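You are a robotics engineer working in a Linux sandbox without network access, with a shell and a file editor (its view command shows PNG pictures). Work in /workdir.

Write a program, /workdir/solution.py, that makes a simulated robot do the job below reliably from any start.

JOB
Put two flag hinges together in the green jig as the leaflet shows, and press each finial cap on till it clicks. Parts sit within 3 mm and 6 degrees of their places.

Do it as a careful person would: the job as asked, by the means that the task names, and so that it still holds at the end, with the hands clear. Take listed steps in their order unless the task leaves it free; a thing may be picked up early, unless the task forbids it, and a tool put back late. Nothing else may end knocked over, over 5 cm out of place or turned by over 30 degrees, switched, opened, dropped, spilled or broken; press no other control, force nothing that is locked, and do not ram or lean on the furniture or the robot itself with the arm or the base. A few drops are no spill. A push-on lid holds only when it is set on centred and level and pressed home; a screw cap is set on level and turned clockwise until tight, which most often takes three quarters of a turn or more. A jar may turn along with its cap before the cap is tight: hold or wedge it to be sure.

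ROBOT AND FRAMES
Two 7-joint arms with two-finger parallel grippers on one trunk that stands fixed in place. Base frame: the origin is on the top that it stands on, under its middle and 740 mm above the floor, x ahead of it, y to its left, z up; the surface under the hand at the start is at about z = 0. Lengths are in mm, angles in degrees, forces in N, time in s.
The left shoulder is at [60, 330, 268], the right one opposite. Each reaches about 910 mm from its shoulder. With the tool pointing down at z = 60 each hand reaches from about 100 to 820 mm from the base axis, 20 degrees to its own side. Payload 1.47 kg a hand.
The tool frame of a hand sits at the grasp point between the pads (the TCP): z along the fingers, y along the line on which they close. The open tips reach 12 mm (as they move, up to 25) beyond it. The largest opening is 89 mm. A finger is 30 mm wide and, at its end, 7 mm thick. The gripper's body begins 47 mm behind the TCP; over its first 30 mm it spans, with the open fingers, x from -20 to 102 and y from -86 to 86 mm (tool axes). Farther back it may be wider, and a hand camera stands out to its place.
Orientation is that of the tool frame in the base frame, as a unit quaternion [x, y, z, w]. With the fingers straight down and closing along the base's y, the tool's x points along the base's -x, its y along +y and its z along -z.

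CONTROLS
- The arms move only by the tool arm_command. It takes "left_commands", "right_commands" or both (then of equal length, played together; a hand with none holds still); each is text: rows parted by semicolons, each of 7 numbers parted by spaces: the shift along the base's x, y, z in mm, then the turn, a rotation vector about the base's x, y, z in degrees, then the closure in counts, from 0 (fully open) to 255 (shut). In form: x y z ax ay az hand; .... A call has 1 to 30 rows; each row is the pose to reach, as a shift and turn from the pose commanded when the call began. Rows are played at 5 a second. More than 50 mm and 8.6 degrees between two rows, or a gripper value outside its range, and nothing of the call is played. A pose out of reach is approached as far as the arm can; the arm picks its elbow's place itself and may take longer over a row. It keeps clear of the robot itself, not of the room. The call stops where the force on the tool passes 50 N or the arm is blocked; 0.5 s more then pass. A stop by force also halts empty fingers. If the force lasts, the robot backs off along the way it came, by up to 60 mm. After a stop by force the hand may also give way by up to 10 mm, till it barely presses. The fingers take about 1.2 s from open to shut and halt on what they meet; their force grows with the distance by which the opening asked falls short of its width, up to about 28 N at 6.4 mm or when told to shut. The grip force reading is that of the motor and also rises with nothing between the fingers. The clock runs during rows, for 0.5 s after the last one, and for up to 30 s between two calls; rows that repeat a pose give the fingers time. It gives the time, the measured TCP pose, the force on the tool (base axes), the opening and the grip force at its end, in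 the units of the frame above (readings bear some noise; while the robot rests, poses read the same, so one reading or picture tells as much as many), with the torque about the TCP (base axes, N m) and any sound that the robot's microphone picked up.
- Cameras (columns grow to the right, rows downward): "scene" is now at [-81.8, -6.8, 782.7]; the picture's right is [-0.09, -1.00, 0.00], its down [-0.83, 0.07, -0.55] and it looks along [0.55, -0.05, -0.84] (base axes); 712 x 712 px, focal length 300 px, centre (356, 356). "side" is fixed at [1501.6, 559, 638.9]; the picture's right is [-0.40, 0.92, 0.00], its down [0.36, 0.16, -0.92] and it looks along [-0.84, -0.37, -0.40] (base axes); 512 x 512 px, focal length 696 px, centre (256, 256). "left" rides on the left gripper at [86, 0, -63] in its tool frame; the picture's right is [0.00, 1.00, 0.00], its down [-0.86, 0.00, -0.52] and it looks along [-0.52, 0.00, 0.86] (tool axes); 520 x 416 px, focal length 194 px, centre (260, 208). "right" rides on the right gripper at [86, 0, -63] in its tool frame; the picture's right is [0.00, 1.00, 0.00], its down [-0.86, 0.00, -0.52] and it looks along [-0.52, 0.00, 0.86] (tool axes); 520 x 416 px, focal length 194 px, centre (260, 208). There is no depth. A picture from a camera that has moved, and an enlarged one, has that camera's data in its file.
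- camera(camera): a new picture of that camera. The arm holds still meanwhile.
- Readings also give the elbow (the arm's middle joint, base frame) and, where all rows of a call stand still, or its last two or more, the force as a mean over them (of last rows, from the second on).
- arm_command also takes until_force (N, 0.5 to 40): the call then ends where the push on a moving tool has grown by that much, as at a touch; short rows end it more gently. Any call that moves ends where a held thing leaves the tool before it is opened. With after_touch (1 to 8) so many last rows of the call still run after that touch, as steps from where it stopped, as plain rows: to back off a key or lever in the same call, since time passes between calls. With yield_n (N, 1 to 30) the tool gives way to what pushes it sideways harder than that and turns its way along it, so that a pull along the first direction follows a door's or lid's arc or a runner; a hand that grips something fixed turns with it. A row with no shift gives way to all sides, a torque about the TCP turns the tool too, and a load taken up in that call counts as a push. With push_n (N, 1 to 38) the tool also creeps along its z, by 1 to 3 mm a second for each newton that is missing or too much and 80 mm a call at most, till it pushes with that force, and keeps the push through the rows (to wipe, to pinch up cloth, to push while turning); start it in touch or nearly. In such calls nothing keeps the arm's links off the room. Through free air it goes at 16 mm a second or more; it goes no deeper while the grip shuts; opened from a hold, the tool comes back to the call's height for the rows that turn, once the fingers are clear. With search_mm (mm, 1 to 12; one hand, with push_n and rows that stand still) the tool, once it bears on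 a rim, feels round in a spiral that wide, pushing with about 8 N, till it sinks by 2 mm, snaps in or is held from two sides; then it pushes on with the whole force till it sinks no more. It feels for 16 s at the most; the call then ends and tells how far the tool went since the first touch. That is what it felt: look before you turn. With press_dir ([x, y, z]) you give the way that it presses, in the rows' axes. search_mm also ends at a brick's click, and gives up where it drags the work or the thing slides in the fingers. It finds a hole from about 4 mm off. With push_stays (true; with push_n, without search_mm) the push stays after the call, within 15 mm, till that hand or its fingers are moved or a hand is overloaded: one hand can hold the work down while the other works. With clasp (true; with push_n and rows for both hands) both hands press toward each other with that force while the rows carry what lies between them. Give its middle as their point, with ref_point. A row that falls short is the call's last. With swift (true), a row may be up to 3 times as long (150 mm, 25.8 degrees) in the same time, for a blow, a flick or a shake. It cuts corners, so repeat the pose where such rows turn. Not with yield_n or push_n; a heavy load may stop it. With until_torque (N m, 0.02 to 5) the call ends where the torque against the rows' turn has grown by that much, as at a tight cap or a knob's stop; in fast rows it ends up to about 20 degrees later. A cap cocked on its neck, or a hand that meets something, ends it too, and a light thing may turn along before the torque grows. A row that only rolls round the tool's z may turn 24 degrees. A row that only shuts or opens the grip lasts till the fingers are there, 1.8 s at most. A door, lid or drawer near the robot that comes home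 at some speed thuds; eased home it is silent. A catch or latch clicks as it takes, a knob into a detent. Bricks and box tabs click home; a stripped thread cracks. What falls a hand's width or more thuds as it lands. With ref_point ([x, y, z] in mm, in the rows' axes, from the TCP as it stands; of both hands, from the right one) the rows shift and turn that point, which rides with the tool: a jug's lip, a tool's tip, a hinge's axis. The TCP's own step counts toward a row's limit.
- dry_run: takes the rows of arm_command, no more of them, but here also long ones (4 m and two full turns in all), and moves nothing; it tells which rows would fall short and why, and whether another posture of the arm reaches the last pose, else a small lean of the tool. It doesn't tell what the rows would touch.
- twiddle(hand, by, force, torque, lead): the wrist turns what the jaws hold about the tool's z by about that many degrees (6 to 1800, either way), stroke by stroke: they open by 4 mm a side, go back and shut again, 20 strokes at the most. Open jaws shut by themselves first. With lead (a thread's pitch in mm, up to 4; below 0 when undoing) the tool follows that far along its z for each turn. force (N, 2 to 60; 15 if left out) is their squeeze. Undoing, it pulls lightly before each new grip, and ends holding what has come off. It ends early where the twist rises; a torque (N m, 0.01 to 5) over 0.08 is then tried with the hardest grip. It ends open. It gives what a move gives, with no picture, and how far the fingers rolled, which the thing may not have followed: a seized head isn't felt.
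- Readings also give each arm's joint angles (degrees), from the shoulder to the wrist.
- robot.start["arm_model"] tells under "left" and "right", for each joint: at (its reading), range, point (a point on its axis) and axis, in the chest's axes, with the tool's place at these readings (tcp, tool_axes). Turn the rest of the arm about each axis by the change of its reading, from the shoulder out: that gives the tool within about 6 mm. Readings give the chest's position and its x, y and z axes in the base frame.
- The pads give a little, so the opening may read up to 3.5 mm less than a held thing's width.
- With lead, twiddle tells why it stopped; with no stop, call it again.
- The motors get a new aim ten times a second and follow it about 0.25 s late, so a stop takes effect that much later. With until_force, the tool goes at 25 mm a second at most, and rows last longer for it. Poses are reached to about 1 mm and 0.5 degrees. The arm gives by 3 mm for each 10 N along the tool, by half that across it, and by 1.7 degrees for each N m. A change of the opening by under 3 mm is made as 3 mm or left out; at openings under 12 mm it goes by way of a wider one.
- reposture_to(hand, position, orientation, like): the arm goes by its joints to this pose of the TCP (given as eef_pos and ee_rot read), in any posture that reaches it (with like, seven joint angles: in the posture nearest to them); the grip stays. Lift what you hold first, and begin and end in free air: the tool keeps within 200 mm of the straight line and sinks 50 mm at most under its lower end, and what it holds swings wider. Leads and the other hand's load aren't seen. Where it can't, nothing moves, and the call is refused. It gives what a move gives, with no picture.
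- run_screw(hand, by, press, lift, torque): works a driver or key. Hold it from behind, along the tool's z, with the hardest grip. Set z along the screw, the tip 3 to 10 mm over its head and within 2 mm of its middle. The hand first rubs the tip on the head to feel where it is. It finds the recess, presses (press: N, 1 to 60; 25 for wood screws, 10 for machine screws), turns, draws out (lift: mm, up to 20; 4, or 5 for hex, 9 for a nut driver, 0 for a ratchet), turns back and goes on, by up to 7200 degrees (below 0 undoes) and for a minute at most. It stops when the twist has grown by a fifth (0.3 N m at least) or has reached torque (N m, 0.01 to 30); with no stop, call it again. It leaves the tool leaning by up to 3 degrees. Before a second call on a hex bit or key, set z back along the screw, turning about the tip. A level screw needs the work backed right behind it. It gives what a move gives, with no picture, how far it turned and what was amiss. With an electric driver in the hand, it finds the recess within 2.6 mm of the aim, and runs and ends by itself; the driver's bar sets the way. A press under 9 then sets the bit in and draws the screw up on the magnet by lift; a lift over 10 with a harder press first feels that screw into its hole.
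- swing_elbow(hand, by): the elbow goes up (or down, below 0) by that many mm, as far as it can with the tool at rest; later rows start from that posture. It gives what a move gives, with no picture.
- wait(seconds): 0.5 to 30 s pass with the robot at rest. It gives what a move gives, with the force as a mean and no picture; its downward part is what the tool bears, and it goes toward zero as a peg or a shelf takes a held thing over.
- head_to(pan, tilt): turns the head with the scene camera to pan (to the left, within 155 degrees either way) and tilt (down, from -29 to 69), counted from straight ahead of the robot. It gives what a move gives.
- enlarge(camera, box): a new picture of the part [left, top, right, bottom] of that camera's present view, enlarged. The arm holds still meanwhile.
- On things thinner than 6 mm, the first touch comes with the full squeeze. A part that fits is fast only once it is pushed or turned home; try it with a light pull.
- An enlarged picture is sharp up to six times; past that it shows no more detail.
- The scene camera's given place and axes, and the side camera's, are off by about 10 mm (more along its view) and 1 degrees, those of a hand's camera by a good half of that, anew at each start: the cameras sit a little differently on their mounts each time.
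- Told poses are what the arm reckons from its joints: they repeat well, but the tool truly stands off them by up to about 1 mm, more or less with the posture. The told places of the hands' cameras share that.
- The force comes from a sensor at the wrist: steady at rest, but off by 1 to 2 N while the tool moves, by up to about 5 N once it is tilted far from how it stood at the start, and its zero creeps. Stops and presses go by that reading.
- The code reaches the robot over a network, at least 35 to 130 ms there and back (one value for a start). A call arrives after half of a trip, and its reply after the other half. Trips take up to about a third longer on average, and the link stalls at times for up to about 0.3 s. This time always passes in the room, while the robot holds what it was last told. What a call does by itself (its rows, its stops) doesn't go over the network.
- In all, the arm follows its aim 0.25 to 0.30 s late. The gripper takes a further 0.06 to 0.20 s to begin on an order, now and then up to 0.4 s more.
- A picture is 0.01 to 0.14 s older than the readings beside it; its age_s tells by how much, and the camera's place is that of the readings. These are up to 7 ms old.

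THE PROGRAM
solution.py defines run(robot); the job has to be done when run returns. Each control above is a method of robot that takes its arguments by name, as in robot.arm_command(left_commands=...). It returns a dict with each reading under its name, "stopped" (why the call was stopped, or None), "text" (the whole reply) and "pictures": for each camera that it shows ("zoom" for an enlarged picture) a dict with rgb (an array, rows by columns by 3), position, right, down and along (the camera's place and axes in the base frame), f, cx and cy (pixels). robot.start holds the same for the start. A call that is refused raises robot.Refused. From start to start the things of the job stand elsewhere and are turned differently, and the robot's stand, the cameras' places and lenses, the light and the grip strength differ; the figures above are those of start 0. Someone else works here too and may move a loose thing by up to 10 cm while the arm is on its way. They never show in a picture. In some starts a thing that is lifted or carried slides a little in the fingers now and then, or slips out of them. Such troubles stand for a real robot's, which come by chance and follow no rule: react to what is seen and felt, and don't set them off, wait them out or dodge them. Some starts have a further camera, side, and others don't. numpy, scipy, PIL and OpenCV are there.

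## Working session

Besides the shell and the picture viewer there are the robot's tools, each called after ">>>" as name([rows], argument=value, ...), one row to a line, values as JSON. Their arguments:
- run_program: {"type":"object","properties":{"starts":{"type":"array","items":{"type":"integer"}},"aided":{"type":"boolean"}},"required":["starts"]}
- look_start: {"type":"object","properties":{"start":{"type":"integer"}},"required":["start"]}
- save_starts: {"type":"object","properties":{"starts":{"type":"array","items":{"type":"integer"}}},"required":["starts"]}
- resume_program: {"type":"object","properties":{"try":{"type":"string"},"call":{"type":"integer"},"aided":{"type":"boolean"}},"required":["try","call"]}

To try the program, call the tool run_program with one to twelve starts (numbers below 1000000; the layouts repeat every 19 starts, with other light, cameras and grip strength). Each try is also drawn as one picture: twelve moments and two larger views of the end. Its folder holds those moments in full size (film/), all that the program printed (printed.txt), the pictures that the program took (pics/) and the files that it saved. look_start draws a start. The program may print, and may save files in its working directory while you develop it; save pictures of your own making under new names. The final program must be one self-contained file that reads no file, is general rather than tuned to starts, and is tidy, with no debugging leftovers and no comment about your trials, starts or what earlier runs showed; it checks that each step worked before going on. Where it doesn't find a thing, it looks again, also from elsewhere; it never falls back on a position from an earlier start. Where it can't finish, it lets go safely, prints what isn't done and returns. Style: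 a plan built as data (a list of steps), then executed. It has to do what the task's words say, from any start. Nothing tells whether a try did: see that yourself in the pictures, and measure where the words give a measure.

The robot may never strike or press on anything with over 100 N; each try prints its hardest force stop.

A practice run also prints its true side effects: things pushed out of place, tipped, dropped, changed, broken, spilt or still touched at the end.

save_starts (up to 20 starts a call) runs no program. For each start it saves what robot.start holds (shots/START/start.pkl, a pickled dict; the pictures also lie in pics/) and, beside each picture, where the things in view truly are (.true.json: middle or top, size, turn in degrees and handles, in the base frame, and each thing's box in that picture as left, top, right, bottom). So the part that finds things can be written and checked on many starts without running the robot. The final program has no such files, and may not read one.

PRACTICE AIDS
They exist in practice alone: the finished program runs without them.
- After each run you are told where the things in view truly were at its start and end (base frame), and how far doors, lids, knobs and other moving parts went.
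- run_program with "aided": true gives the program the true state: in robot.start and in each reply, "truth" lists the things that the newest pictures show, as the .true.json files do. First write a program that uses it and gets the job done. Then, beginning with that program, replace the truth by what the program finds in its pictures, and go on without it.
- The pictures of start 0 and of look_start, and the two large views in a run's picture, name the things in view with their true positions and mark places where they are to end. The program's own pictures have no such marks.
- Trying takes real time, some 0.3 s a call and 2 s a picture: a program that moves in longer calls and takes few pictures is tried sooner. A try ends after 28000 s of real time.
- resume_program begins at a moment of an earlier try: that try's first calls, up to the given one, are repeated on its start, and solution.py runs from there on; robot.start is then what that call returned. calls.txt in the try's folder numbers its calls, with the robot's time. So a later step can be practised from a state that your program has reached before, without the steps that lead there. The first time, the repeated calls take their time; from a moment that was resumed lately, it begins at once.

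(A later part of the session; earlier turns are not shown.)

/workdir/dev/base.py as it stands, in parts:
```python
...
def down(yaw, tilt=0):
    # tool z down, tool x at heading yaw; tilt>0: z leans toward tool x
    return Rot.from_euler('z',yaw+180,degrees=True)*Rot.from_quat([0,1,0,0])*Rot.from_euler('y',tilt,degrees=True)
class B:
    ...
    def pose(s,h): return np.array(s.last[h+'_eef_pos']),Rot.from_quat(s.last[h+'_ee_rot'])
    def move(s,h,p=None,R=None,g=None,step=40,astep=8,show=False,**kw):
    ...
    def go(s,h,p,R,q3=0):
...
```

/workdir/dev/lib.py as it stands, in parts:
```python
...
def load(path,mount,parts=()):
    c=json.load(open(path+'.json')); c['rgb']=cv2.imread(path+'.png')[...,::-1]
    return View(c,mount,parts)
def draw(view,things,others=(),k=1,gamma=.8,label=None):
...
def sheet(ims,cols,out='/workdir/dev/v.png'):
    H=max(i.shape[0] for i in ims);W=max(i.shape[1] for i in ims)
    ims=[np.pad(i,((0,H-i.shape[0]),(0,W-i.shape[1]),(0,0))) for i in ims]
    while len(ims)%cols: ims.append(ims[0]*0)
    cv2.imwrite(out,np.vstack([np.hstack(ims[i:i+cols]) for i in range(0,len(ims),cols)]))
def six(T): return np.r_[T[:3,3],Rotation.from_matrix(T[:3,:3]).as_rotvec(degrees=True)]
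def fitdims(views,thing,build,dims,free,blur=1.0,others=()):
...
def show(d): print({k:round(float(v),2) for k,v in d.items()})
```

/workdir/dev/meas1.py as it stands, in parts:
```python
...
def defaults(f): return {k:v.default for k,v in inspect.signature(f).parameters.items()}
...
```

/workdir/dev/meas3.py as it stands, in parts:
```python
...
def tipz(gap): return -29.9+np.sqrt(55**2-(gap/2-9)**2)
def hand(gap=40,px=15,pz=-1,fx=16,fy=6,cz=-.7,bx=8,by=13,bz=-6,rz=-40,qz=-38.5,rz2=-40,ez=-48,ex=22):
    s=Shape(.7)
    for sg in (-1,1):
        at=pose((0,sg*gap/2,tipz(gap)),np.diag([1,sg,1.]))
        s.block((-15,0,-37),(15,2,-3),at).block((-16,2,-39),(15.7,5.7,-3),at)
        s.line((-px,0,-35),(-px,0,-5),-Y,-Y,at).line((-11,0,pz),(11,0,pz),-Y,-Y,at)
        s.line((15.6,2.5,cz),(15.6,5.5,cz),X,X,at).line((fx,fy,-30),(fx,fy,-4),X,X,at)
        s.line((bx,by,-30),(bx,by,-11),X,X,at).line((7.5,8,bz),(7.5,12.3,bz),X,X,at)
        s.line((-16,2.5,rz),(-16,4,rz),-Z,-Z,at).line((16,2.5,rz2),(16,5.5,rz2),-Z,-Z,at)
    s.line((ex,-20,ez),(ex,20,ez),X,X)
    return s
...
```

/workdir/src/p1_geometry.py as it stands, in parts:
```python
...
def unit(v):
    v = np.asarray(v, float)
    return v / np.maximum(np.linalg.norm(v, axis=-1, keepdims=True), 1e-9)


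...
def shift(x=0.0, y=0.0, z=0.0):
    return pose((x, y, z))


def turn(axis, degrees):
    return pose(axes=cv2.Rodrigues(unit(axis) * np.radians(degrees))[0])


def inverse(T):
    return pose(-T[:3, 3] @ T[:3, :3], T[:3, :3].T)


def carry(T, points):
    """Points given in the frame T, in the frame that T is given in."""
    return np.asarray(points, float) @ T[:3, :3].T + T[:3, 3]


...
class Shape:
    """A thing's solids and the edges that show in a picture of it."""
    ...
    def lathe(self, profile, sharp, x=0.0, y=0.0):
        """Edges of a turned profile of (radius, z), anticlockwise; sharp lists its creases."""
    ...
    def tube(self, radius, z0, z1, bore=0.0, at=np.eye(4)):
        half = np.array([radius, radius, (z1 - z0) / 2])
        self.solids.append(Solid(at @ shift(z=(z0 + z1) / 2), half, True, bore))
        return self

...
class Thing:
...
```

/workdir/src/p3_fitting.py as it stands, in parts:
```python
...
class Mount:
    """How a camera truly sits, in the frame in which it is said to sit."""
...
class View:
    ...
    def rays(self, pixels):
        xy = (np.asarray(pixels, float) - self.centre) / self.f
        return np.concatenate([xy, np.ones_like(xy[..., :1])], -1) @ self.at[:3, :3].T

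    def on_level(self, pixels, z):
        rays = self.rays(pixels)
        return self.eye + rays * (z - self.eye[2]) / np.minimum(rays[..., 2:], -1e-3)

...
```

View /workdir/dev/v.png

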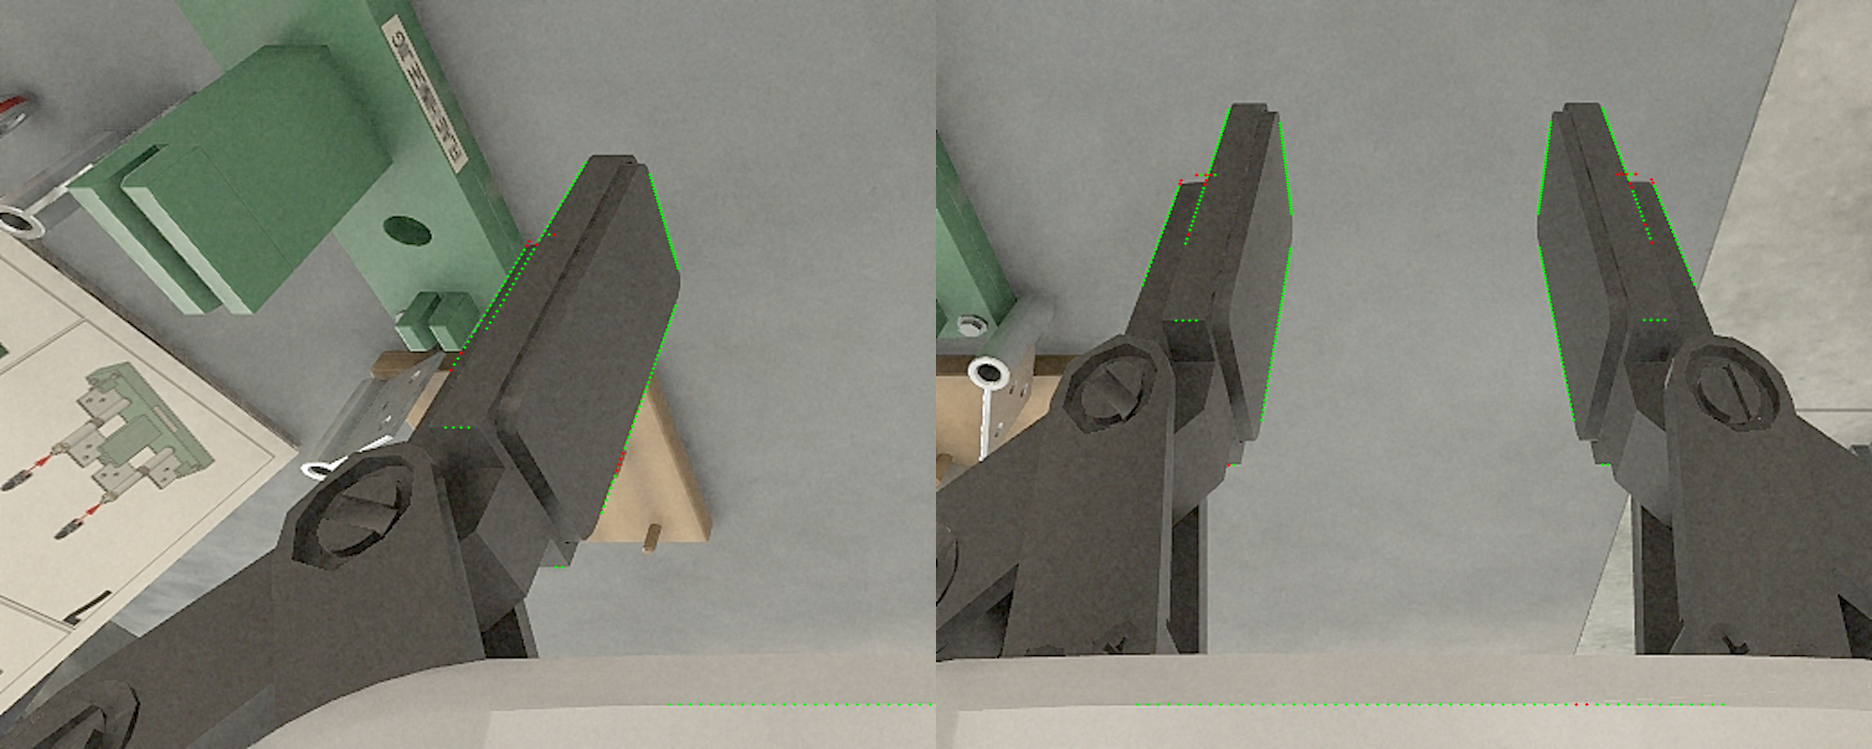

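```bash
cd /workdir; sed -i 's/cz=-.7,/cz=-1.8,/; s/fy=6,/fy=7,/g; s/by=13,bz=-6,/by=14,bz=-6.6,/; s/ez=-48,ex=22/ez=-46.3,ex=19/; s/(15.7,5.7,-3)/(15.3,6.7,-3)/' dev/meas3.py; python3 dev/meas3.py | tail -4
cat > dev/meas4.py <<'E'
exec(open('/workdir/dev/meas1.py').read().split("if __name__")[0])
m=Mount(); D='/workdir/runs/005_start0/pics/'
m.error,at=pickle.load(open('/workdir/dev/cal1.pkl','rb'))
def tri(obs):
    A=np.zeros((3,3));b=np.zeros(3)
    for v,p in obs:
        r=unit(v.rays(np.array(p)));M=np.eye(3)-np.outer(r,r);A+=M;b+=M@v.eye
    return np.linalg.solve(A,b)
a,b=load(D+'166_zoom',m),load(D+'170_zoom',m);k=520/500
print('bar top front', tri([(a,(206*k,166*k)),(b,(158*k,203*k))]),tri([(a,(303*k,164*k)),(b,(232*k,192*k))]))
print('bar low front', tri([(a,(207*k,138*k)),(b,(158*k,176*k))]),tri([(a,(303*k,137*k)),(b,(233*k,160*k))]))
print('pole',tri([(a,(256*k,229*k)),(b,(257*k,235*k))]),'rear',tri([(a,(255*k,282*k)),(b,(308*k,277*k))]))
def base(R=48,H=50): return Shape(3).tube(R,0,H).lathe([(0,0),(R,0),(R,H),(0,H)],[1,2])
d=defaults(base);t=Thing('m',base(),np.eye(4))
for bl in(8,6,4,3,2,2,1,1): fitdims([a,b],t,base,d,list(d),bl);fit([a,b],{t:(5,5,.1,1e-3,1e-3,1e-3)},blurs=(bl,))
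show(d);print(six(t.at))
ims=[draw(a,[t]),draw(b,[t])]
ms=Mount();s=load(D+'188_zoom',ms);k=712/500
for n,p,z in(('BL',(125,228),1),('BR',(212,469),1),('TL',(269,41),265),('TR',(427,297),265),('foot rear',(362,444),0),('foot front',(222,466),0)):
    print(n,carry(inverse(shift(587,-265)@turn(Z,-169)),s.on_level(np.array(p)*k,z)))
def leaflet(w=210,h=297,y0=-96.5,a=63,t=3):
    return Shape(6).box((-w,-t,0),(w,0,h),shift(0,y0+t*.89,0)@turn(X,a-90))
V=[load(f[:-5],m) for f in sorted(glob.glob(D+'*_left.json')) if 26<int(f[-13:-10])<130][::2]
d=defaults(leaflet);t=Thing('m',leaflet(),shift(587,-265)@turn(Z,-169))
ims+=[draw(V[1],[t]),draw(s,[t],k=.73)]
f=sorted(glob.glob(D+'*_scene.json'));s=load(f[1][:-5],ms)
def flange(R=63,H=8): return Shape(3).tube(R,0,H).tube(46,0,270).lathe([(0,0),(R,0),(R,H),(0,H)],[1,2])
ims+=[draw(s,[Thing('f',flange(),shift(60,y)) for y in(330,-330)]+[Thing('m',base(),np.eye(4))],k=2)[600:1120,x:x+520] for x in(250,650)]
sheet(ims,3)
A=[]
for i in range(39):
    st=pickle.load(open(f'/workdir/shots/{i}/start.pkl','rb'));A.append(np.r_[st['head pan, tilt'],st['pictures']['scene']['position']])
A=np.array(A);p,tl=np.radians(A[:,:2].T)
M=np.stack([np.ones(39),np.cos(p),np.cos(p)*np.cos(tl)],1);x=np.linalg.lstsq(M,A[:,2],rcond=None);print(x[:2])
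E
python3 dev/meas4.py
```

```text
(np.float64(0.3838604443977082), np.float64(0.6413847129045697)) [-1.51  0.44 -1.54 -0.07 -0.16  0.15]
{'px': 15.0, 'pz': -1.0, 'fx': 16.0, 'fy': 7.0, 'cz': -2.05, 'bx': 8.0, 'by': 13.85, 'bz': -10.93, 'rz': -40.0, 'qz': -38.5, 'rz2': -40.0, 'ez': -47.01, 'ex': 19.0}
(np.float64(0.30178852998537475), np.float64(0.6476295055737594)) [-1.49  0.22 -1.47 -0.31 -0.16  0.15]
{'px': 15.0, 'pz': -1.42, 'fx': 16.0, 'fy': 6.89, 'cz': -2.38, 'bx': 8.0, 'by': 13.8, 'bz': -11.26, 'rz': -40.0, 'qz': -38.5, 'rz2': -40.11, 'ez': -47.12, 'ex': 19.0}
bar top front [ 66.84  26.53 102.09] [ 70.94 -25.92 106.22]
bar low front [68.24 26.18 85.61] [ 70.6  -26.42  88.46]
pole [  0.26  -1.38 105.31] rear [-74.81  -2.3  113.85]
{'R': 48.94, 'H': 48.01}
[ 2.08 -0.02 -0.14 -0.    0.   -0.  ]
BL [-204.06  -88.42    1.  ]
BR [211.88 -89.33   1.  ]
TL [-198.5    55.27  265.  ]
TR [210.84  57.34 265.  ]
foot rear [212.37 101.85   0.  ]
foot front [209.66 -75.87   0.  ]
(array([-159.4 ,   28.36,   90.49]), array([6.82]))
```

View /workdir/dev/v.png

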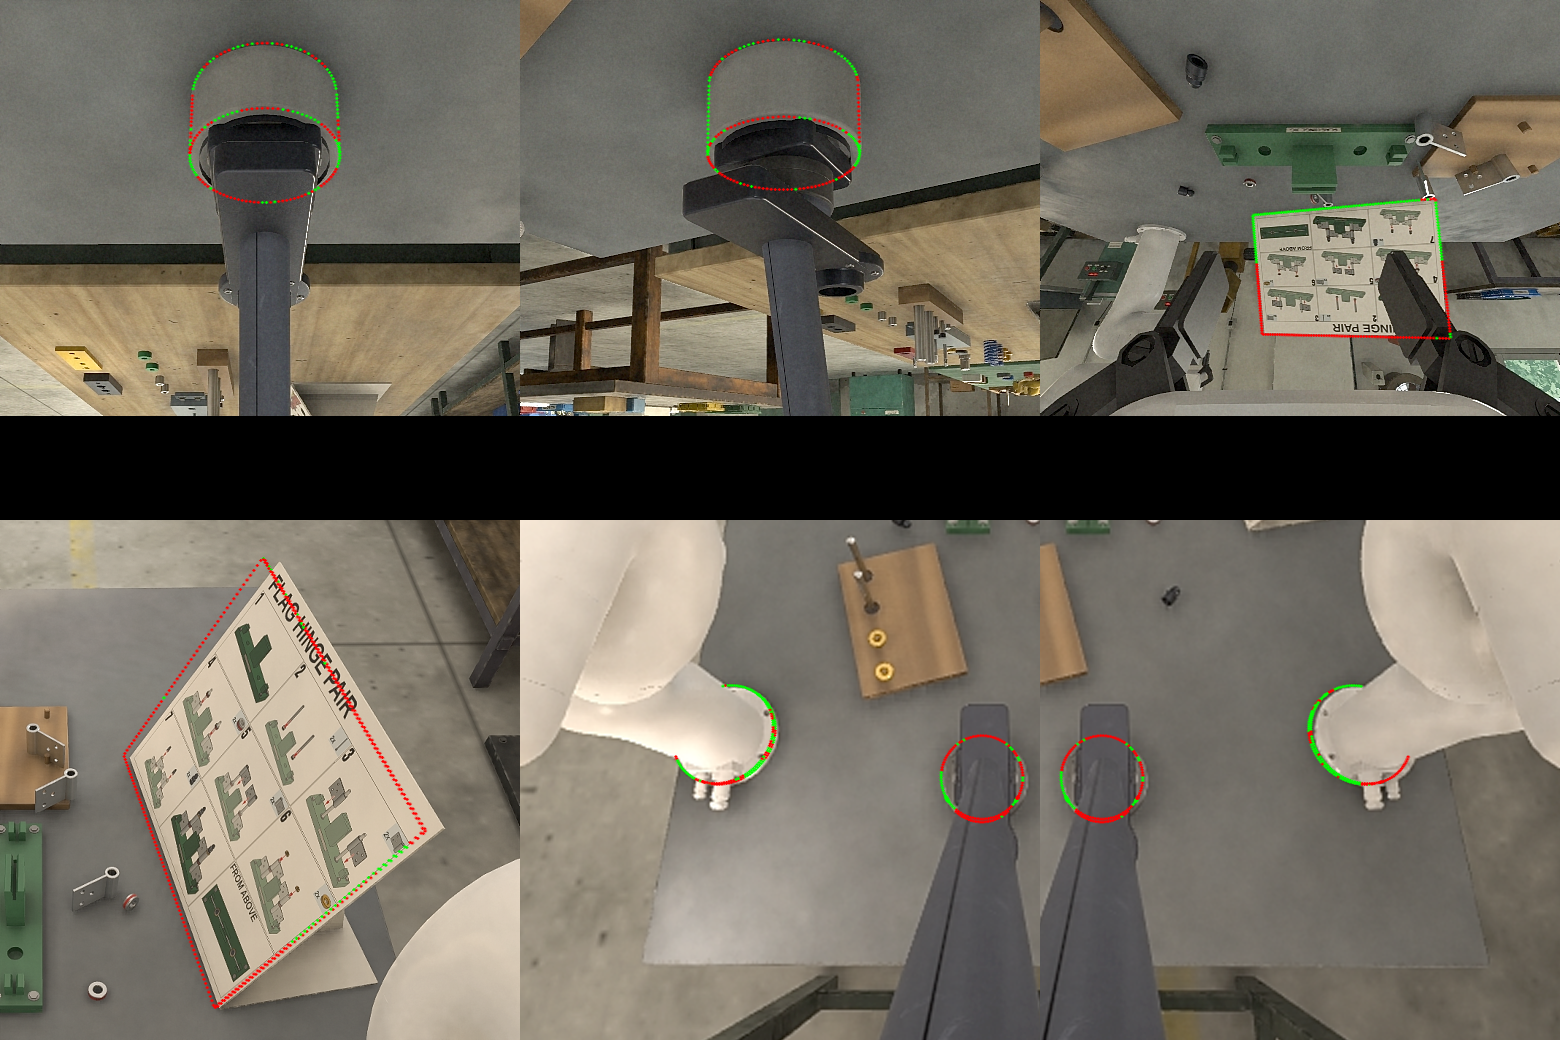

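```bash
cd /workdir
cat dev/kin.py dev/base.py > solution.py; cat >> solution.py <<'E'
def run(robot):
    import io,contextlib
    with contextlib.redirect_stdout(open('out.txt','w')):
        b=B(robot)
        for h,sg in(('left',1),('right',-1)):
            p=b.pose(h)[0]; b.move(h,[p[0],p[1],400])
            a=np.radians(140*sg)
            b.go(h,[60+360*np.cos(a),330*sg+360*np.sin(a),400],down(140*sg))
        r=robot.camera(camera='scene'); c=r['pictures']['scene']
        print(r.keys())
        w=int(round(712*c['f']/1400)); n=int(np.ceil((712-w)/(w*.95)))+1
        for y in np.linspace(0,712-w,n).round().astype(int):
            for x in np.linspace(0,712-w,n).round().astype(int):
                robot.enlarge(camera='scene',box=[int(x),int(y),int(x+w),int(y+w)])
        for h in('left','right'):
            for g in(0,190):
                b.move(h,g=g); b.log.append(robot.wait(seconds=.5))
                for box in ([40,230,260,406],[260,230,480,406]): robot.enlarge(camera=h,box=box)
        pickle.dump((b.log,r.get('truth')),open('log.pkl','wb'))
E
```

```text
(no output)
```

>>> run_program(starts=[19,20,21,22,23,24,25,26,27,28], aided=true)

```text
start 19: the program ran to its end; ended at 29 s after 57 calls; force stops 0; side effects: none; picture: runs/006_start19/film.png
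truly, at the start (base frame, mm): headed hinge pin middle [283.0, 168.0, 60.0], turned -165.0 degrees; flag leaf middle [656.0, 60.0, 27.0], turned -14.0 degrees; flag leaf middle [769.0, -13.0, 32.0], turned -130.0 degrees; red thrust ring middle [512.0, -117.0, 11.0], turned 130.0 degrees; brass washer middle [185.0, 143.0, 28.0], turned -165.0 degrees; headed hinge pin middle [235.0, 156.0, 60.0], turned -165.0 degrees; flag leaf middle [682.0, -26.0, 32.0], turned 124.0 degrees; flag leaf middle [524.0, -72.0, 20.0], turned 121.0 degrees; red thrust ring middle [387.0, -71.0, 4.0], turned 33.0 degrees; brass washer middle [138.0, 130.0, 28.0], turned -165.0 degrees; black finial cap middle [257.0, -93.0, 9.0], turned -39.0 degrees; black finial cap middle [377.0, 122.0, 9.0], turned 154.0 degrees; flag hinge pair leaflet middle [587.0, -265.0, 133.0], turned -169.0 degrees; wooden pin board middle [222.0, 116.0, 17.0], turned -165.0 degrees
truly, at the end (base frame, mm): headed hinge pin middle [283.0, 168.0, 60.0], turned -165.0 degrees; flag leaf middle [656.0, 60.0, 27.0], turned -14.0 degrees; flag leaf middle [769.0, -13.0, 32.0], turned -130.0 degrees; red thrust ring middle [512.0, -117.0, 11.0], turned 130.0 degrees; brass washer middle [185.0, 143.0, 28.0], turned -165.0 degrees; headed hinge pin middle [235.0, 156.0, 60.0], turned -165.0 degrees; flag leaf middle [682.0, -26.0, 32.0], turned 124.0 degrees; flag leaf middle [524.0, -72.0, 20.0], turned 121.0 degrees; red thrust ring middle [387.0, -71.0, 4.0], turned 33.0 degrees; brass washer middle [138.0, 130.0, 28.0], turned -165.0 degrees; black finial cap middle [257.0, -93.0, 9.0], turned -39.0 degrees; black finial cap middle [377.0, 122.0, 9.0], turned 154.0 degrees

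start 20: the program ran to its end; ended at 22 s after 37 calls; force stops 0; side effects: none; picture: runs/006_start20/film.png
truly, at the start (base frame, mm): headed hinge pin middle [612.0, 298.0, 60.0], turned 6.0 degrees; flag leaf middle [167.0, 87.0, 29.0], turned -43.0 degrees; flag leaf middle [251.0, -76.0, 26.0], turned -69.0 degrees; red thrust ring middle [632.0, 519.0, 4.0], turned -152.0 degrees; brass washer middle [713.0, 309.0, 28.0], turned 6.0 degrees; headed hinge pin middle [662.0, 303.0, 60.0], turned 6.0 degrees; flag leaf middle [190.0, -128.0, 20.0], turned 162.0 degrees; flag leaf middle [125.0, -70.0, 20.0], turned 176.0 degrees; red thrust ring middle [457.0, 305.0, 4.0], turned -4.0 degrees; brass washer middle [761.0, 314.0, 28.0], turned 6.0 degrees; black finial cap middle [690.0, 345.0, 25.0], turned 159.0 degrees; black finial cap middle [585.0, 192.0, 9.0], turned 97.0 degrees; flag hinge pair leaflet middle [349.0, 420.0, 133.0], turned 46.0 degrees; wooden leaf board middle [233.0, 30.0, 13.0], turned 29.0 degrees
truly, at the end (base frame, mm): headed hinge pin middle [612.0, 298.0, 60.0], turned 6.0 degrees; flag leaf middle [167.0, 87.0, 29.0], turned -43.0 degrees; flag leaf middle [251.0, -76.0, 26.0], turned -69.0 degrees; red thrust ring middle [632.0, 519.0, 4.0], turned -152.0 degrees; brass washer middle [713.0, 309.0, 28.0], turned 6.0 degrees; headed hinge pin middle [662.0, 303.0, 60.0], turned 6.0 degrees; flag leaf middle [190.0, -128.0, 20.0], turned 162.0 degrees; flag leaf middle [125.0, -70.0, 20.0], turned 176.0 degrees; red thrust ring middle [457.0, 305.0, 4.0], turned -4.0 degrees; brass washer middle [761.0, 314.0, 28.0], turned 6.0 degrees; black finial cap middle [690.0, 345.0, 25.0], turned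 159.0 degrees; black finial cap middle [585.0, 192.0, 9.0], turned 97.0 degrees

start 21: the program ran to its end; ended at 23 s after 46 calls; force stops 0; side effects: none; picture: runs/006_start21/film.png
truly, at the start (base frame, mm): headed hinge pin middle [227.0, 65.0, 60.0], turned -117.0 degrees; flag leaf middle [219.0, 719.0, 20.0], turned -141.0 degrees; flag leaf middle [380.0, 582.0, 20.0], turned 36.0 degrees; red thrust ring middle [395.0, 388.0, 4.0], turned -49.0 degrees; brass washer middle [181.0, -26.0, 28.0], turned -117.0 degrees; headed hinge pin middle [204.0, 20.0, 60.0], turned -117.0 degrees; flag leaf middle [146.0, 266.0, 20.0], turned -128.0 degrees; flag leaf middle [214.0, 341.0, 20.0], turned -90.0 degrees; red thrust ring middle [333.0, 375.0, 4.0], turned -73.0 degrees; brass washer middle [159.0, -69.0, 28.0], turned -117.0 degrees; black finial cap middle [178.0, 211.0, 9.0], turned 37.0 degrees; black finial cap middle [167.0, 146.0, 9.0], turned 160.0 degrees; wooden leaf board middle [275.0, 580.0, 13.0], turned -90.0 degrees; flag hinge pair leaflet middle [552.0, 229.0, 133.0], turned -90.0 degrees; wooden pin board middle [225.0, -15.0, 17.0], turned -117.0 degrees
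truly, at the end (base frame, mm): headed hinge pin middle [227.0, 65.0, 60.0], turned -117.0 degrees; flag leaf middle [219.0, 719.0, 20.0], turned -141.0 degrees; flag leaf middle [380.0, 582.0, 20.0], turned 36.0 degrees; red thrust ring middle [395.0, 388.0, 4.0], turned -49.0 degrees; brass washer middle [181.0, -26.0, 28.0], turned -117.0 degrees; headed hinge pin middle [204.0, 20.0, 60.0], turned -117.0 degrees; flag leaf middle [146.0, 266.0, 20.0], turned -128.0 degrees; flag leaf middle [214.0, 341.0, 20.0], turned -90.0 degrees; red thrust ring middle [333.0, 375.0, 4.0], turned -73.0 degrees; brass washer middle [159.0, -69.0, 28.0], turned -117.0 degrees; black finial cap middle [178.0, 211.0, 9.0], turned 37.0 degrees; black finial cap middle [167.0, 146.0, 9.0], turned 160.0 degrees

start 22: the program ran to its end; ended at 24 s after 57 calls; force stops 0; side effects: none; picture: runs/006_start22/film.png
truly, at the start (base frame, mm): headed hinge pin middle [177.0, 170.0, 60.0], turned -140.0 degrees; flag leaf middle [651.0, 549.0, 20.0], turned 124.0 degrees; flag leaf middle [566.0, 410.0, 20.0], turned 47.0 degrees; red thrust ring middle [8.0, 152.0, 4.0], turned -172.0 degrees; brass washer middle [99.0, 104.0, 28.0], turned -140.0 degrees; headed hinge pin middle [139.0, 138.0, 60.0], turned -140.0 degrees; flag leaf middle [355.0, 414.0, 20.0], turned 151.0 degrees; flag leaf middle [374.0, 223.0, 20.0], turned 173.0 degrees; red thrust ring middle [90.0, -61.0, 4.0], turned -157.0 degrees; brass washer middle [63.0, 73.0, 28.0], turned -140.0 degrees; black finial cap middle [219.0, 180.0, 16.0], turned -119.0 degrees; black finial cap middle [240.0, 303.0, 9.0], turned -108.0 degrees; flag hinge pair leaflet middle [595.0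, 170.0, 133.0], turned -142.0 degrees; wooden leaf board middle [534.0, 498.0, 13.0], turned -135.0 degrees; wooden pin board middle [145.0, 97.0, 17.0], turned -140.0 degrees
truly, at the end (base frame, mm): headed hinge pin middle [177.0, 170.0, 60.0], turned -140.0 degrees; flag leaf middle [651.0, 549.0, 20.0], turned 124.0 degrees; flag leaf middle [566.0, 410.0, 20.0], turned 47.0 degrees; red thrust ring middle [8.0, 152.0, 4.0], turned -172.0 degrees; brass washer middle [99.0, 104.0, 28.0], turned -140.0 degrees; headed hinge pin middle [139.0, 138.0, 60.0], turned -140.0 degrees; flag leaf middle [355.0, 414.0, 20.0], turned 151.0 degrees; flag leaf middle [374.0, 223.0, 20.0], turned 173.0 degrees; red thrust ring middle [90.0, -61.0, 4.0], turned -157.0 degrees; brass washer middle [63.0, 73.0, 28.0], turned -140.0 degrees; black finial cap middle [219.0, 180.0, 16.0], turned -119.0 degrees; black finial cap middle [240.0, 303.0, 9.0], turned -108.0 degrees; guide pillar middle [-453.0, -410.0, 60.0], turned -135.0 degrees

start 23: the program ran to its end; ended at 26 s after 46 calls; force stops 0; side effects: none; picture: runs/006_start23/film.png
truly, at the start (base frame, mm): headed hinge pin middle [258.0, -505.0, 60.0], turned -87.0 degrees; flag leaf middle [97.0, -10.0, 32.0], turned 36.0 degrees; flag leaf middle [227.0, 31.0, 20.0], turned -89.0 degrees; red thrust ring middle [374.0, -207.0, 4.0], turned 171.0 degrees; brass washer middle [264.0, -607.0, 28.0], turned -87.0 degrees; headed hinge pin middle [261.0, -555.0, 60.0], turned -87.0 degrees; flag leaf middle [342.0, -155.0, 20.0], turned -167.0 degrees; flag leaf middle [255.0, -78.0, 12.0], turned 180.0 degrees; red thrust ring middle [339.0, -353.0, 4.0], turned -154.0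 degrees; brass washer middle [267.0, -655.0, 28.0], turned -87.0 degrees; black finial cap middle [168.0, -664.0, 9.0], turned -12.0 degrees; black finial cap middle [265.0, -353.0, 26.0], turned 78.0 degrees; flag hinge pair leaflet middle [556.0, -396.0, 133.0], turned -75.0 degrees; wooden leaf board middle [161.0, -54.0, 13.0], turned -75.0 degrees; wooden pin board middle [297.0, -575.0, 17.0], turned -87.0 degrees
truly, at the end (base frame, mm): headed hinge pin middle [258.0, -505.0, 60.0], turned -87.0 degrees; flag leaf middle [97.0, -10.0, 32.0], turned 36.0 degrees; flag leaf middle [227.0, 31.0, 20.0], turned -89.0 degrees; red thrust ring middle [374.0, -207.0, 4.0], turned 171.0 degrees; brass washer middle [264.0, -607.0, 28.0], turned -87.0 degrees; headed hinge pin middle [261.0, -555.0, 60.0], turned -87.0 degrees; flag leaf middle [342.0, -155.0, 20.0], turned -167.0 degrees; flag leaf middle [255.0, -78.0, 12.0], turned 180.0 degrees; red thrust ring middle [339.0, -353.0, 4.0], turned -154.0 degrees; brass washer middle [267.0, -655.0, 28.0], turned -87.0 degrees; black finial cap middle [168.0, -664.0, 9.0], turned -12.0 degrees; black finial cap middle [265.0, -353.0, 26.0], turned 78.0 degrees

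start 24: the program ran to its end; ended at 25 s after 46 calls; force stops 0; side effects: none; picture: runs/006_start24/film.png
truly, at the start (base frame, mm): headed hinge pin middle [472.0, -490.0, 60.0], turned -52.0 degrees; flag leaf middle [-55.0, -105.0, 20.0], turned -73.0 degrees; flag leaf middle [334.0, -175.0, 6.0], turned -20.0 degrees; red thrust ring middle [269.0, -322.0, 4.0], turned 17.0 degrees; brass washer middle [535.0, -571.0, 28.0], turned -52.0 degrees; headed hinge pin middle [503.0, -530.0, 60.0], turned -52.0 degrees; flag leaf middle [100.0, 5.0, 27.0], turned -105.0 degrees; flag leaf middle [62.0, -134.0, 32.0], turned -9.0 degrees; red thrust ring middle [427.0, -574.0, 4.0], turned 39.0 degrees; brass washer middle [565.0, -608.0, 28.0], turned -52.0 degrees; black finial cap middle [489.0, -299.0, 9.0], turned -7.0 degrees; black finial cap middle [484.0, -426.0, 9.0], turned 102.0 degrees; flag hinge pair leaflet middle [459.0, -63.0, 133.0], turned -48.0 degrees; wooden pin board middle [544.0, -525.0, 17.0], turned -52.0 degrees; wooden leaf board middle [103.0, -132.0, 13.0], turned -46.0 degrees
truly, at the end (base frame, mm): headed hinge pin middle [472.0, -490.0, 60.0], turned -52.0 degrees; flag leaf middle [-55.0, -105.0, 20.0], turned -73.0 degrees; flag leaf middle [334.0, -175.0, 6.0], turned -20.0 degrees; red thrust ring middle [269.0, -322.0, 4.0], turned 17.0 degrees; brass washer middle [535.0, -571.0, 28.0], turned -52.0 degrees; headed hinge pin middle [503.0, -530.0, 60.0], turned -52.0 degrees; flag leaf middle [100.0, 5.0, 27.0], turned -105.0 degrees; flag leaf middle [62.0, -134.0, 32.0], turned -9.0 degrees; red thrust ring middle [427.0, -574.0, 4.0], turned 39.0 degrees; brass washer middle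 [565.0, -608.0, 28.0], turned -52.0 degrees; black finial cap middle [489.0, -299.0, 9.0], turned -7.0 degrees; black finial cap middle [484.0, -426.0, 9.0], turned 102.0 degrees

start 25: the program ran to its end; ended at 26 s after 57 calls; force stops 0; side effects: none; picture: runs/006_start25/film.png
truly, at the start (base frame, mm): headed hinge pin middle [512.0, -413.0, 60.0], turned -36.0 degrees; flag leaf middle [98.0, -123.0, 32.0], turned 68.0 degrees; flag leaf middle [111.0, -10.0, 27.0], turned -96.0 degrees; red thrust ring middle [383.0, -321.0, 21.0], turned -117.0 degrees; brass washer middle [594.0, -473.0, 28.0], turned -36.0 degrees; headed hinge pin middle [552.0, -442.0, 60.0], turned -36.0 degrees; flag leaf middle [198.0, 75.0, 20.0], turned -15.0 degrees; flag leaf middle [156.0, -262.0, 6.0], turned 6.0 degrees; red thrust ring middle [404.0, -420.0, 4.0], turned 51.0 degrees; brass washer middle [633.0, -501.0, 28.0], turned -36.0 degrees; black finial cap middle [381.0, -183.0, 9.0], turned 78.0 degrees; black finial cap middle [440.0, -349.0, 9.0], turned -66.0 degrees; flag hinge pair leaflet middle [600.0, -92.0, 133.0], turned -36.0 degrees; wooden pin board middle [591.0, -427.0, 17.0], turned -36.0 degrees; wooden leaf board middle [118.0, -138.0, 13.0], turned -68.0 degrees
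truly, at the end (base frame, mm): headed hinge pin middle [512.0, -413.0, 60.0], turned -36.0 degrees; flag leaf middle [98.0, -123.0, 32.0], turned 68.0 degrees; flag leaf middle [111.0, -10.0, 27.0], turned -96.0 degrees; red thrust ring middle [383.0, -321.0, 21.0], turned -117.0 degrees; brass washer middle [594.0, -473.0, 28.0], turned -36.0 degrees; headed hinge pin middle [552.0, -442.0, 60.0], turned -36.0 degrees; flag leaf middle [198.0, 75.0, 20.0], turned -15.0 degrees; flag leaf middle [156.0, -262.0, 6.0], turned 6.0 degrees; red thrust ring middle [404.0, -420.0, 4.0], turned 51.0 degrees; brass washer middle [633.0, -501.0, 28.0], turned -36.0 degrees; black finial cap middle [381.0, -183.0, 9.0], turned 78.0 degrees; black finial cap middle [440.0, -349.0, 9.0], turned -66.0 degrees

start 26: the program ran to its end; ended at 23 s after 46 calls; force stops 0; side effects: none; picture: runs/006_start26/film.png
truly, at the start (base frame, mm): headed hinge pin middle [445.0, -516.0, 60.0], turned -72.0 degrees; flag leaf middle [92.0, -190.0, 20.0], turned 139.0 degrees; flag leaf middle [16.0, -146.0, 20.0], turned 177.0 degrees; red thrust ring middle [686.0, -543.0, 4.0], turned 114.0 degrees; brass washer middle [476.0, -613.0, 28.0], turned -72.0 degrees; headed hinge pin middle [460.0, -563.0, 60.0], turned -72.0 degrees; flag leaf middle [285.0, -157.0, 20.0], turned -132.0 degrees; flag leaf middle [187.0, -234.0, 20.0], turned 179.0 degrees; red thrust ring middle [378.0, -350.0, 21.0], turned -89.0 degrees; brass washer middle [491.0, -659.0, 28.0], turned -72.0 degrees; black finial cap middle [503.0, -441.0, 9.0], turned 80.0 degrees; black finial cap middle [397.0, -449.0, 9.0], turned -91.0 degrees; wooden pin board middle [500.0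, -574.0, 17.0], turned -72.0 degrees; flag hinge pair leaflet middle [560.0, -245.0, 133.0], turned -42.0 degrees; wooden leaf board middle [138.0, -103.0, 13.0], turned -45.0 degrees
truly, at the end (base frame, mm): headed hinge pin middle [445.0, -516.0, 60.0], turned -72.0 degrees; flag leaf middle [92.0, -190.0, 20.0], turned 139.0 degrees; flag leaf middle [16.0, -146.0, 20.0], turned 177.0 degrees; red thrust ring middle [686.0, -543.0, 4.0], turned 114.0 degrees; brass washer middle [476.0, -613.0, 28.0], turned -72.0 degrees; headed hinge pin middle [460.0, -563.0, 60.0], turned -72.0 degrees; flag leaf middle [285.0, -157.0, 20.0], turned -132.0 degrees; flag leaf middle [187.0, -234.0, 20.0], turned 179.0 degrees; red thrust ring middle [378.0, -350.0, 21.0], turned -89.0 degrees; brass washer middle [491.0, -659.0, 28.0], turned -72.0 degrees; black finial cap middle [503.0, -441.0, 9.0], turned 80.0 degrees; black finial cap middle [397.0, -449.0, 9.0], turned -91.0 degrees

start 27: the program ran to its end; ended at 27 s after 57 calls; force stops 0; side effects: none; picture: runs/006_start27/film.png
truly, at the start (base frame, mm): headed hinge pin middle [269.0, 48.0, 60.0], turned 179.0 degrees; flag leaf middle [565.0, 102.0, 20.0], turned 73.0 degrees; flag leaf middle [658.0, 135.0, 6.0], turned -133.0 degrees; red thrust ring middle [549.0, -101.0, 4.0], turned -173.0 degrees; brass washer middle [167.0, 50.0, 28.0], turned 179.0 degrees; headed hinge pin middle [219.0, 49.0, 60.0], turned 179.0 degrees; flag leaf middle [828.0, -90.0, 20.0], turned -52.0 degrees; flag leaf middle [616.0, -62.0, 20.0], turned 173.0 degrees; red thrust ring middle [183.0, 138.0, 4.0], turned -2.0 degrees; brass washer middle [119.0, 51.0, 28.0], turned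 179.0 degrees; black finial cap middle [335.0, -89.0, 9.0], turned -2.0 degrees; black finial cap middle [171.0, -28.0, 25.0], turned -158.0 degrees; flag hinge pair leaflet middle [623.0, -249.0, 133.0], turned -178.0 degrees; wooden pin board middle [196.0, 14.0, 17.0], turned 179.0 degrees
truly, at the end (base frame, mm): headed hinge pin middle [269.0, 48.0, 60.0], turned 179.0 degrees; flag leaf middle [565.0, 102.0, 20.0], turned 73.0 degrees; flag leaf middle [658.0, 135.0, 6.0], turned -133.0 degrees; red thrust ring middle [549.0, -101.0, 4.0], turned -173.0 degrees; brass washer middle [167.0, 50.0, 28.0], turned 179.0 degrees; headed hinge pin middle [219.0, 49.0, 60.0], turned 179.0 degrees; flag leaf middle [828.0, -90.0, 20.0], turned -52.0 degrees; flag leaf middle [616.0, -62.0, 20.0], turned 173.0 degrees; red thrust ring middle [183.0, 138.0, 4.0], turned -2.0 degrees; brass washer middle [119.0, 51.0, 28.0], turned 179.0 degrees; black finial cap middle [335.0, -89.0, 9.0], turned -2.0 degrees; black finial cap middle [171.0, -28.0, 25.0], turned -158.0 degrees

start 28: the program ran to its end; ended at 27 s after 57 calls; force stops 0; side effects: none; picture: runs/006_start28/film.png
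truly, at the start (base frame, mm): headed hinge pin middle [167.0, 165.0, 60.0], turned -134.0 degrees; flag leaf middle [323.0, 457.0, 20.0], turned 68.0 degrees; flag leaf middle [536.0, 558.0, 32.0], turned -54.0 degrees; red thrust ring middle [114.0, 52.0, 20.0], turned -129.0 degrees; brass washer middle [96.0, 92.0, 28.0], turned -134.0 degrees; headed hinge pin middle [132.0, 129.0, 60.0], turned -134.0 degrees; flag leaf middle [565.0, 620.0, 32.0], turned 66.0 degrees; flag leaf middle [478.0, 700.0, 20.0], turned -22.0 degrees; red thrust ring middle [210.0, -21.0, 4.0], turned -107.0 degrees; brass washer middle [63.0, 57.0, 28.0], turned -134.0 degrees; black finial cap middle [141.0, 235.0, 9.0], turned -133.0 degrees; black finial cap middle [320.0, 206.0, 9.0], turned -100.0 degrees; flag hinge pair leaflet middle [491.0, 79.0, 133.0], turned -132.0 degrees; wooden leaf board middle [483.0, 568.0, 13.0], turned -120.0 degrees
truly, at the end (base frame, mm): headed hinge pin middle [167.0, 165.0, 60.0], turned -134.0 degrees; flag leaf middle [323.0, 457.0, 20.0], turned 68.0 degrees; flag leaf middle [536.0, 558.0, 32.0], turned -54.0 degrees; red thrust ring middle [114.0, 52.0, 20.0], turned -129.0 degrees; brass washer middle [96.0, 92.0, 28.0], turned -134.0 degrees; headed hinge pin middle [132.0, 129.0, 60.0], turned -134.0 degrees; flag leaf middle [565.0, 620.0, 32.0], turned 66.0 degrees; flag leaf middle [478.0, 700.0, 20.0], turned -22.0 degrees; red thrust ring middle [210.0, -21.0, 4.0], turned -107.0 degrees; brass washer middle [63.0, 57.0, 28.0], turned -134.0 degrees; black finial cap middle [141.0, 235.0, 9.0], turned -133.0 degrees; black finial cap middle [320.0, 206.0, 9.0], turned -100.0 degrees; guide pillar middle [-453.0, -410.0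, 60.0], turned -135.0 degrees
```

```bash
cd /workdir; cat runs/*start2[01]/out.txt; grep -l REFUSED runs/*/out.txt
```

```text
left -> [361.7 397.3 400. ] [361.0, 397.8, 399.9] F [0.2, -0.1, -0.2] gap 88.9 0.0 [-39.9, -32.8, 17.8, 116.6, 9.6, 94.9, 156.1] None t 1.0 wall 0.65
go left [-216.  561.  400.] err [-0.2 -0.3  0.2] q [-140.  -21.    0.  110.    0.   91.    0.] dq 5.1 travel 156.0 None dt 3.8 wall 2.97
right -> [462.  -26.9 400. ] [461.6, -27.3, 399.7] F [0.2, -0.2, -0.3] gap 88.9 0.1 [25.9, 7.3, 12.4, 80.0, -1.6, 92.8, -141.9] None t 6.0 wall 0.79
go right [-216. -561.  400.] err [-0.4  0.1  0.1] q [-140.  -21.   -0.  110.   -0.   91.   -0.] dq 5.2 travel 166.0 None dt 4.5 wall 3.34
dict_keys(['stopped', 'text', 'taken', 'truth', 'pictures'])
left -> None [-216.0, 561.1, 400.2] F [-0.2, 0.3, -0.1] gap 88.9 0.0 [-134.9, -21.2, -3.9, 109.6, -1.5, 91.5, 1.6] None t 12.8 wall 0.57
left -> None [-216.0, 561.1, 400.1] F [-0.1, 0.3, 0.1] gap 22.2 0.0 [-134.9, -21.2, -3.9, 109.7, -1.5, 91.4, 1.6] None t 15.7 wall 1.11
right -> None [-215.8, -561.6, 400.1] F [0.3, -0.2, 0.3] gap 88.9 0.1 [-134.8, -21.2, -4.0, 109.6, -1.4, 91.4, 1.6] None t 17.7 wall 0.60
right -> None [-215.8, -561.7, 400.0] F [0.3, -0.2, 0.3] gap 22.2 0.1 [-134.8, -21.2, -4.0, 109.6, -1.4, 91.4, 1.6] None t 20.6 wall 1.06
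left -> [397.8 503.2 400. ] [397.0, 503.3, 400.4] F [-0.1, 0.2, -0.3] gap 88.7 0.2 [-45.1, -18.3, 14.1, 106.6, 4.4, 91.1, 148.5] None t 1.2 wall 0.79
go left [-216.  561.  400.] err [-0.5 -0.1 -0.2] q [-140.  -21.    0.  110.   -0.   91.    0.] dq 4.7 travel 148.0 None dt 3.7 wall 2.40
right -> [318.5  38.5 400. ] [318.5, 38.3, 399.3] F [0.2, 0.0, 0.1] gap 88.7 0.1 [50.1, -3.9, 4.6, 93.1, 0.3, 90.8, -125.3] None t 5.7 wall 0.50
go right [-216. -561.  400.] err [-0.1  0.7 -0.2] q [-140.  -21.    0.  110.    0.   92.   -0.] dq 5.0 travel 190.0 None dt 4.5 wall 3.20
dict_keys(['stopped', 'text', 'taken', 'truth', 'pictures'])
left -> None [-216.0, 561.7, 399.9] F [0.1, 0.3, 0.2] gap 88.7 0.0 [-135.2, -21.0, -3.6, 109.4, -1.4, 91.6, 1.4] None t 13.3 wall 0.53
left -> None [-216.0, 561.7, 399.8] F [0.1, 0.3, 0.1] gap 22.9 0.0 [-135.2, -21.0, -3.6, 109.4, -1.4, 91.6, 1.4] None t 16.3 wall 1.24
right -> None [-215.5, -561.0, 399.8] F [0.0, -0.1, 0.1] gap 88.7 0.1 [-134.9, -21.2, -3.8, 109.6, -1.5, 91.6, 1.2] None t 18.3 wall 0.60
right -> None [-215.5, -561.0, 399.7] F [0.1, -0.1, 0.1] gap 22.3 0.0 [-134.9, -21.2, -3.8, 109.6, -1.5, 91.6, 1.6] None t 21.3 wall 1.30
```

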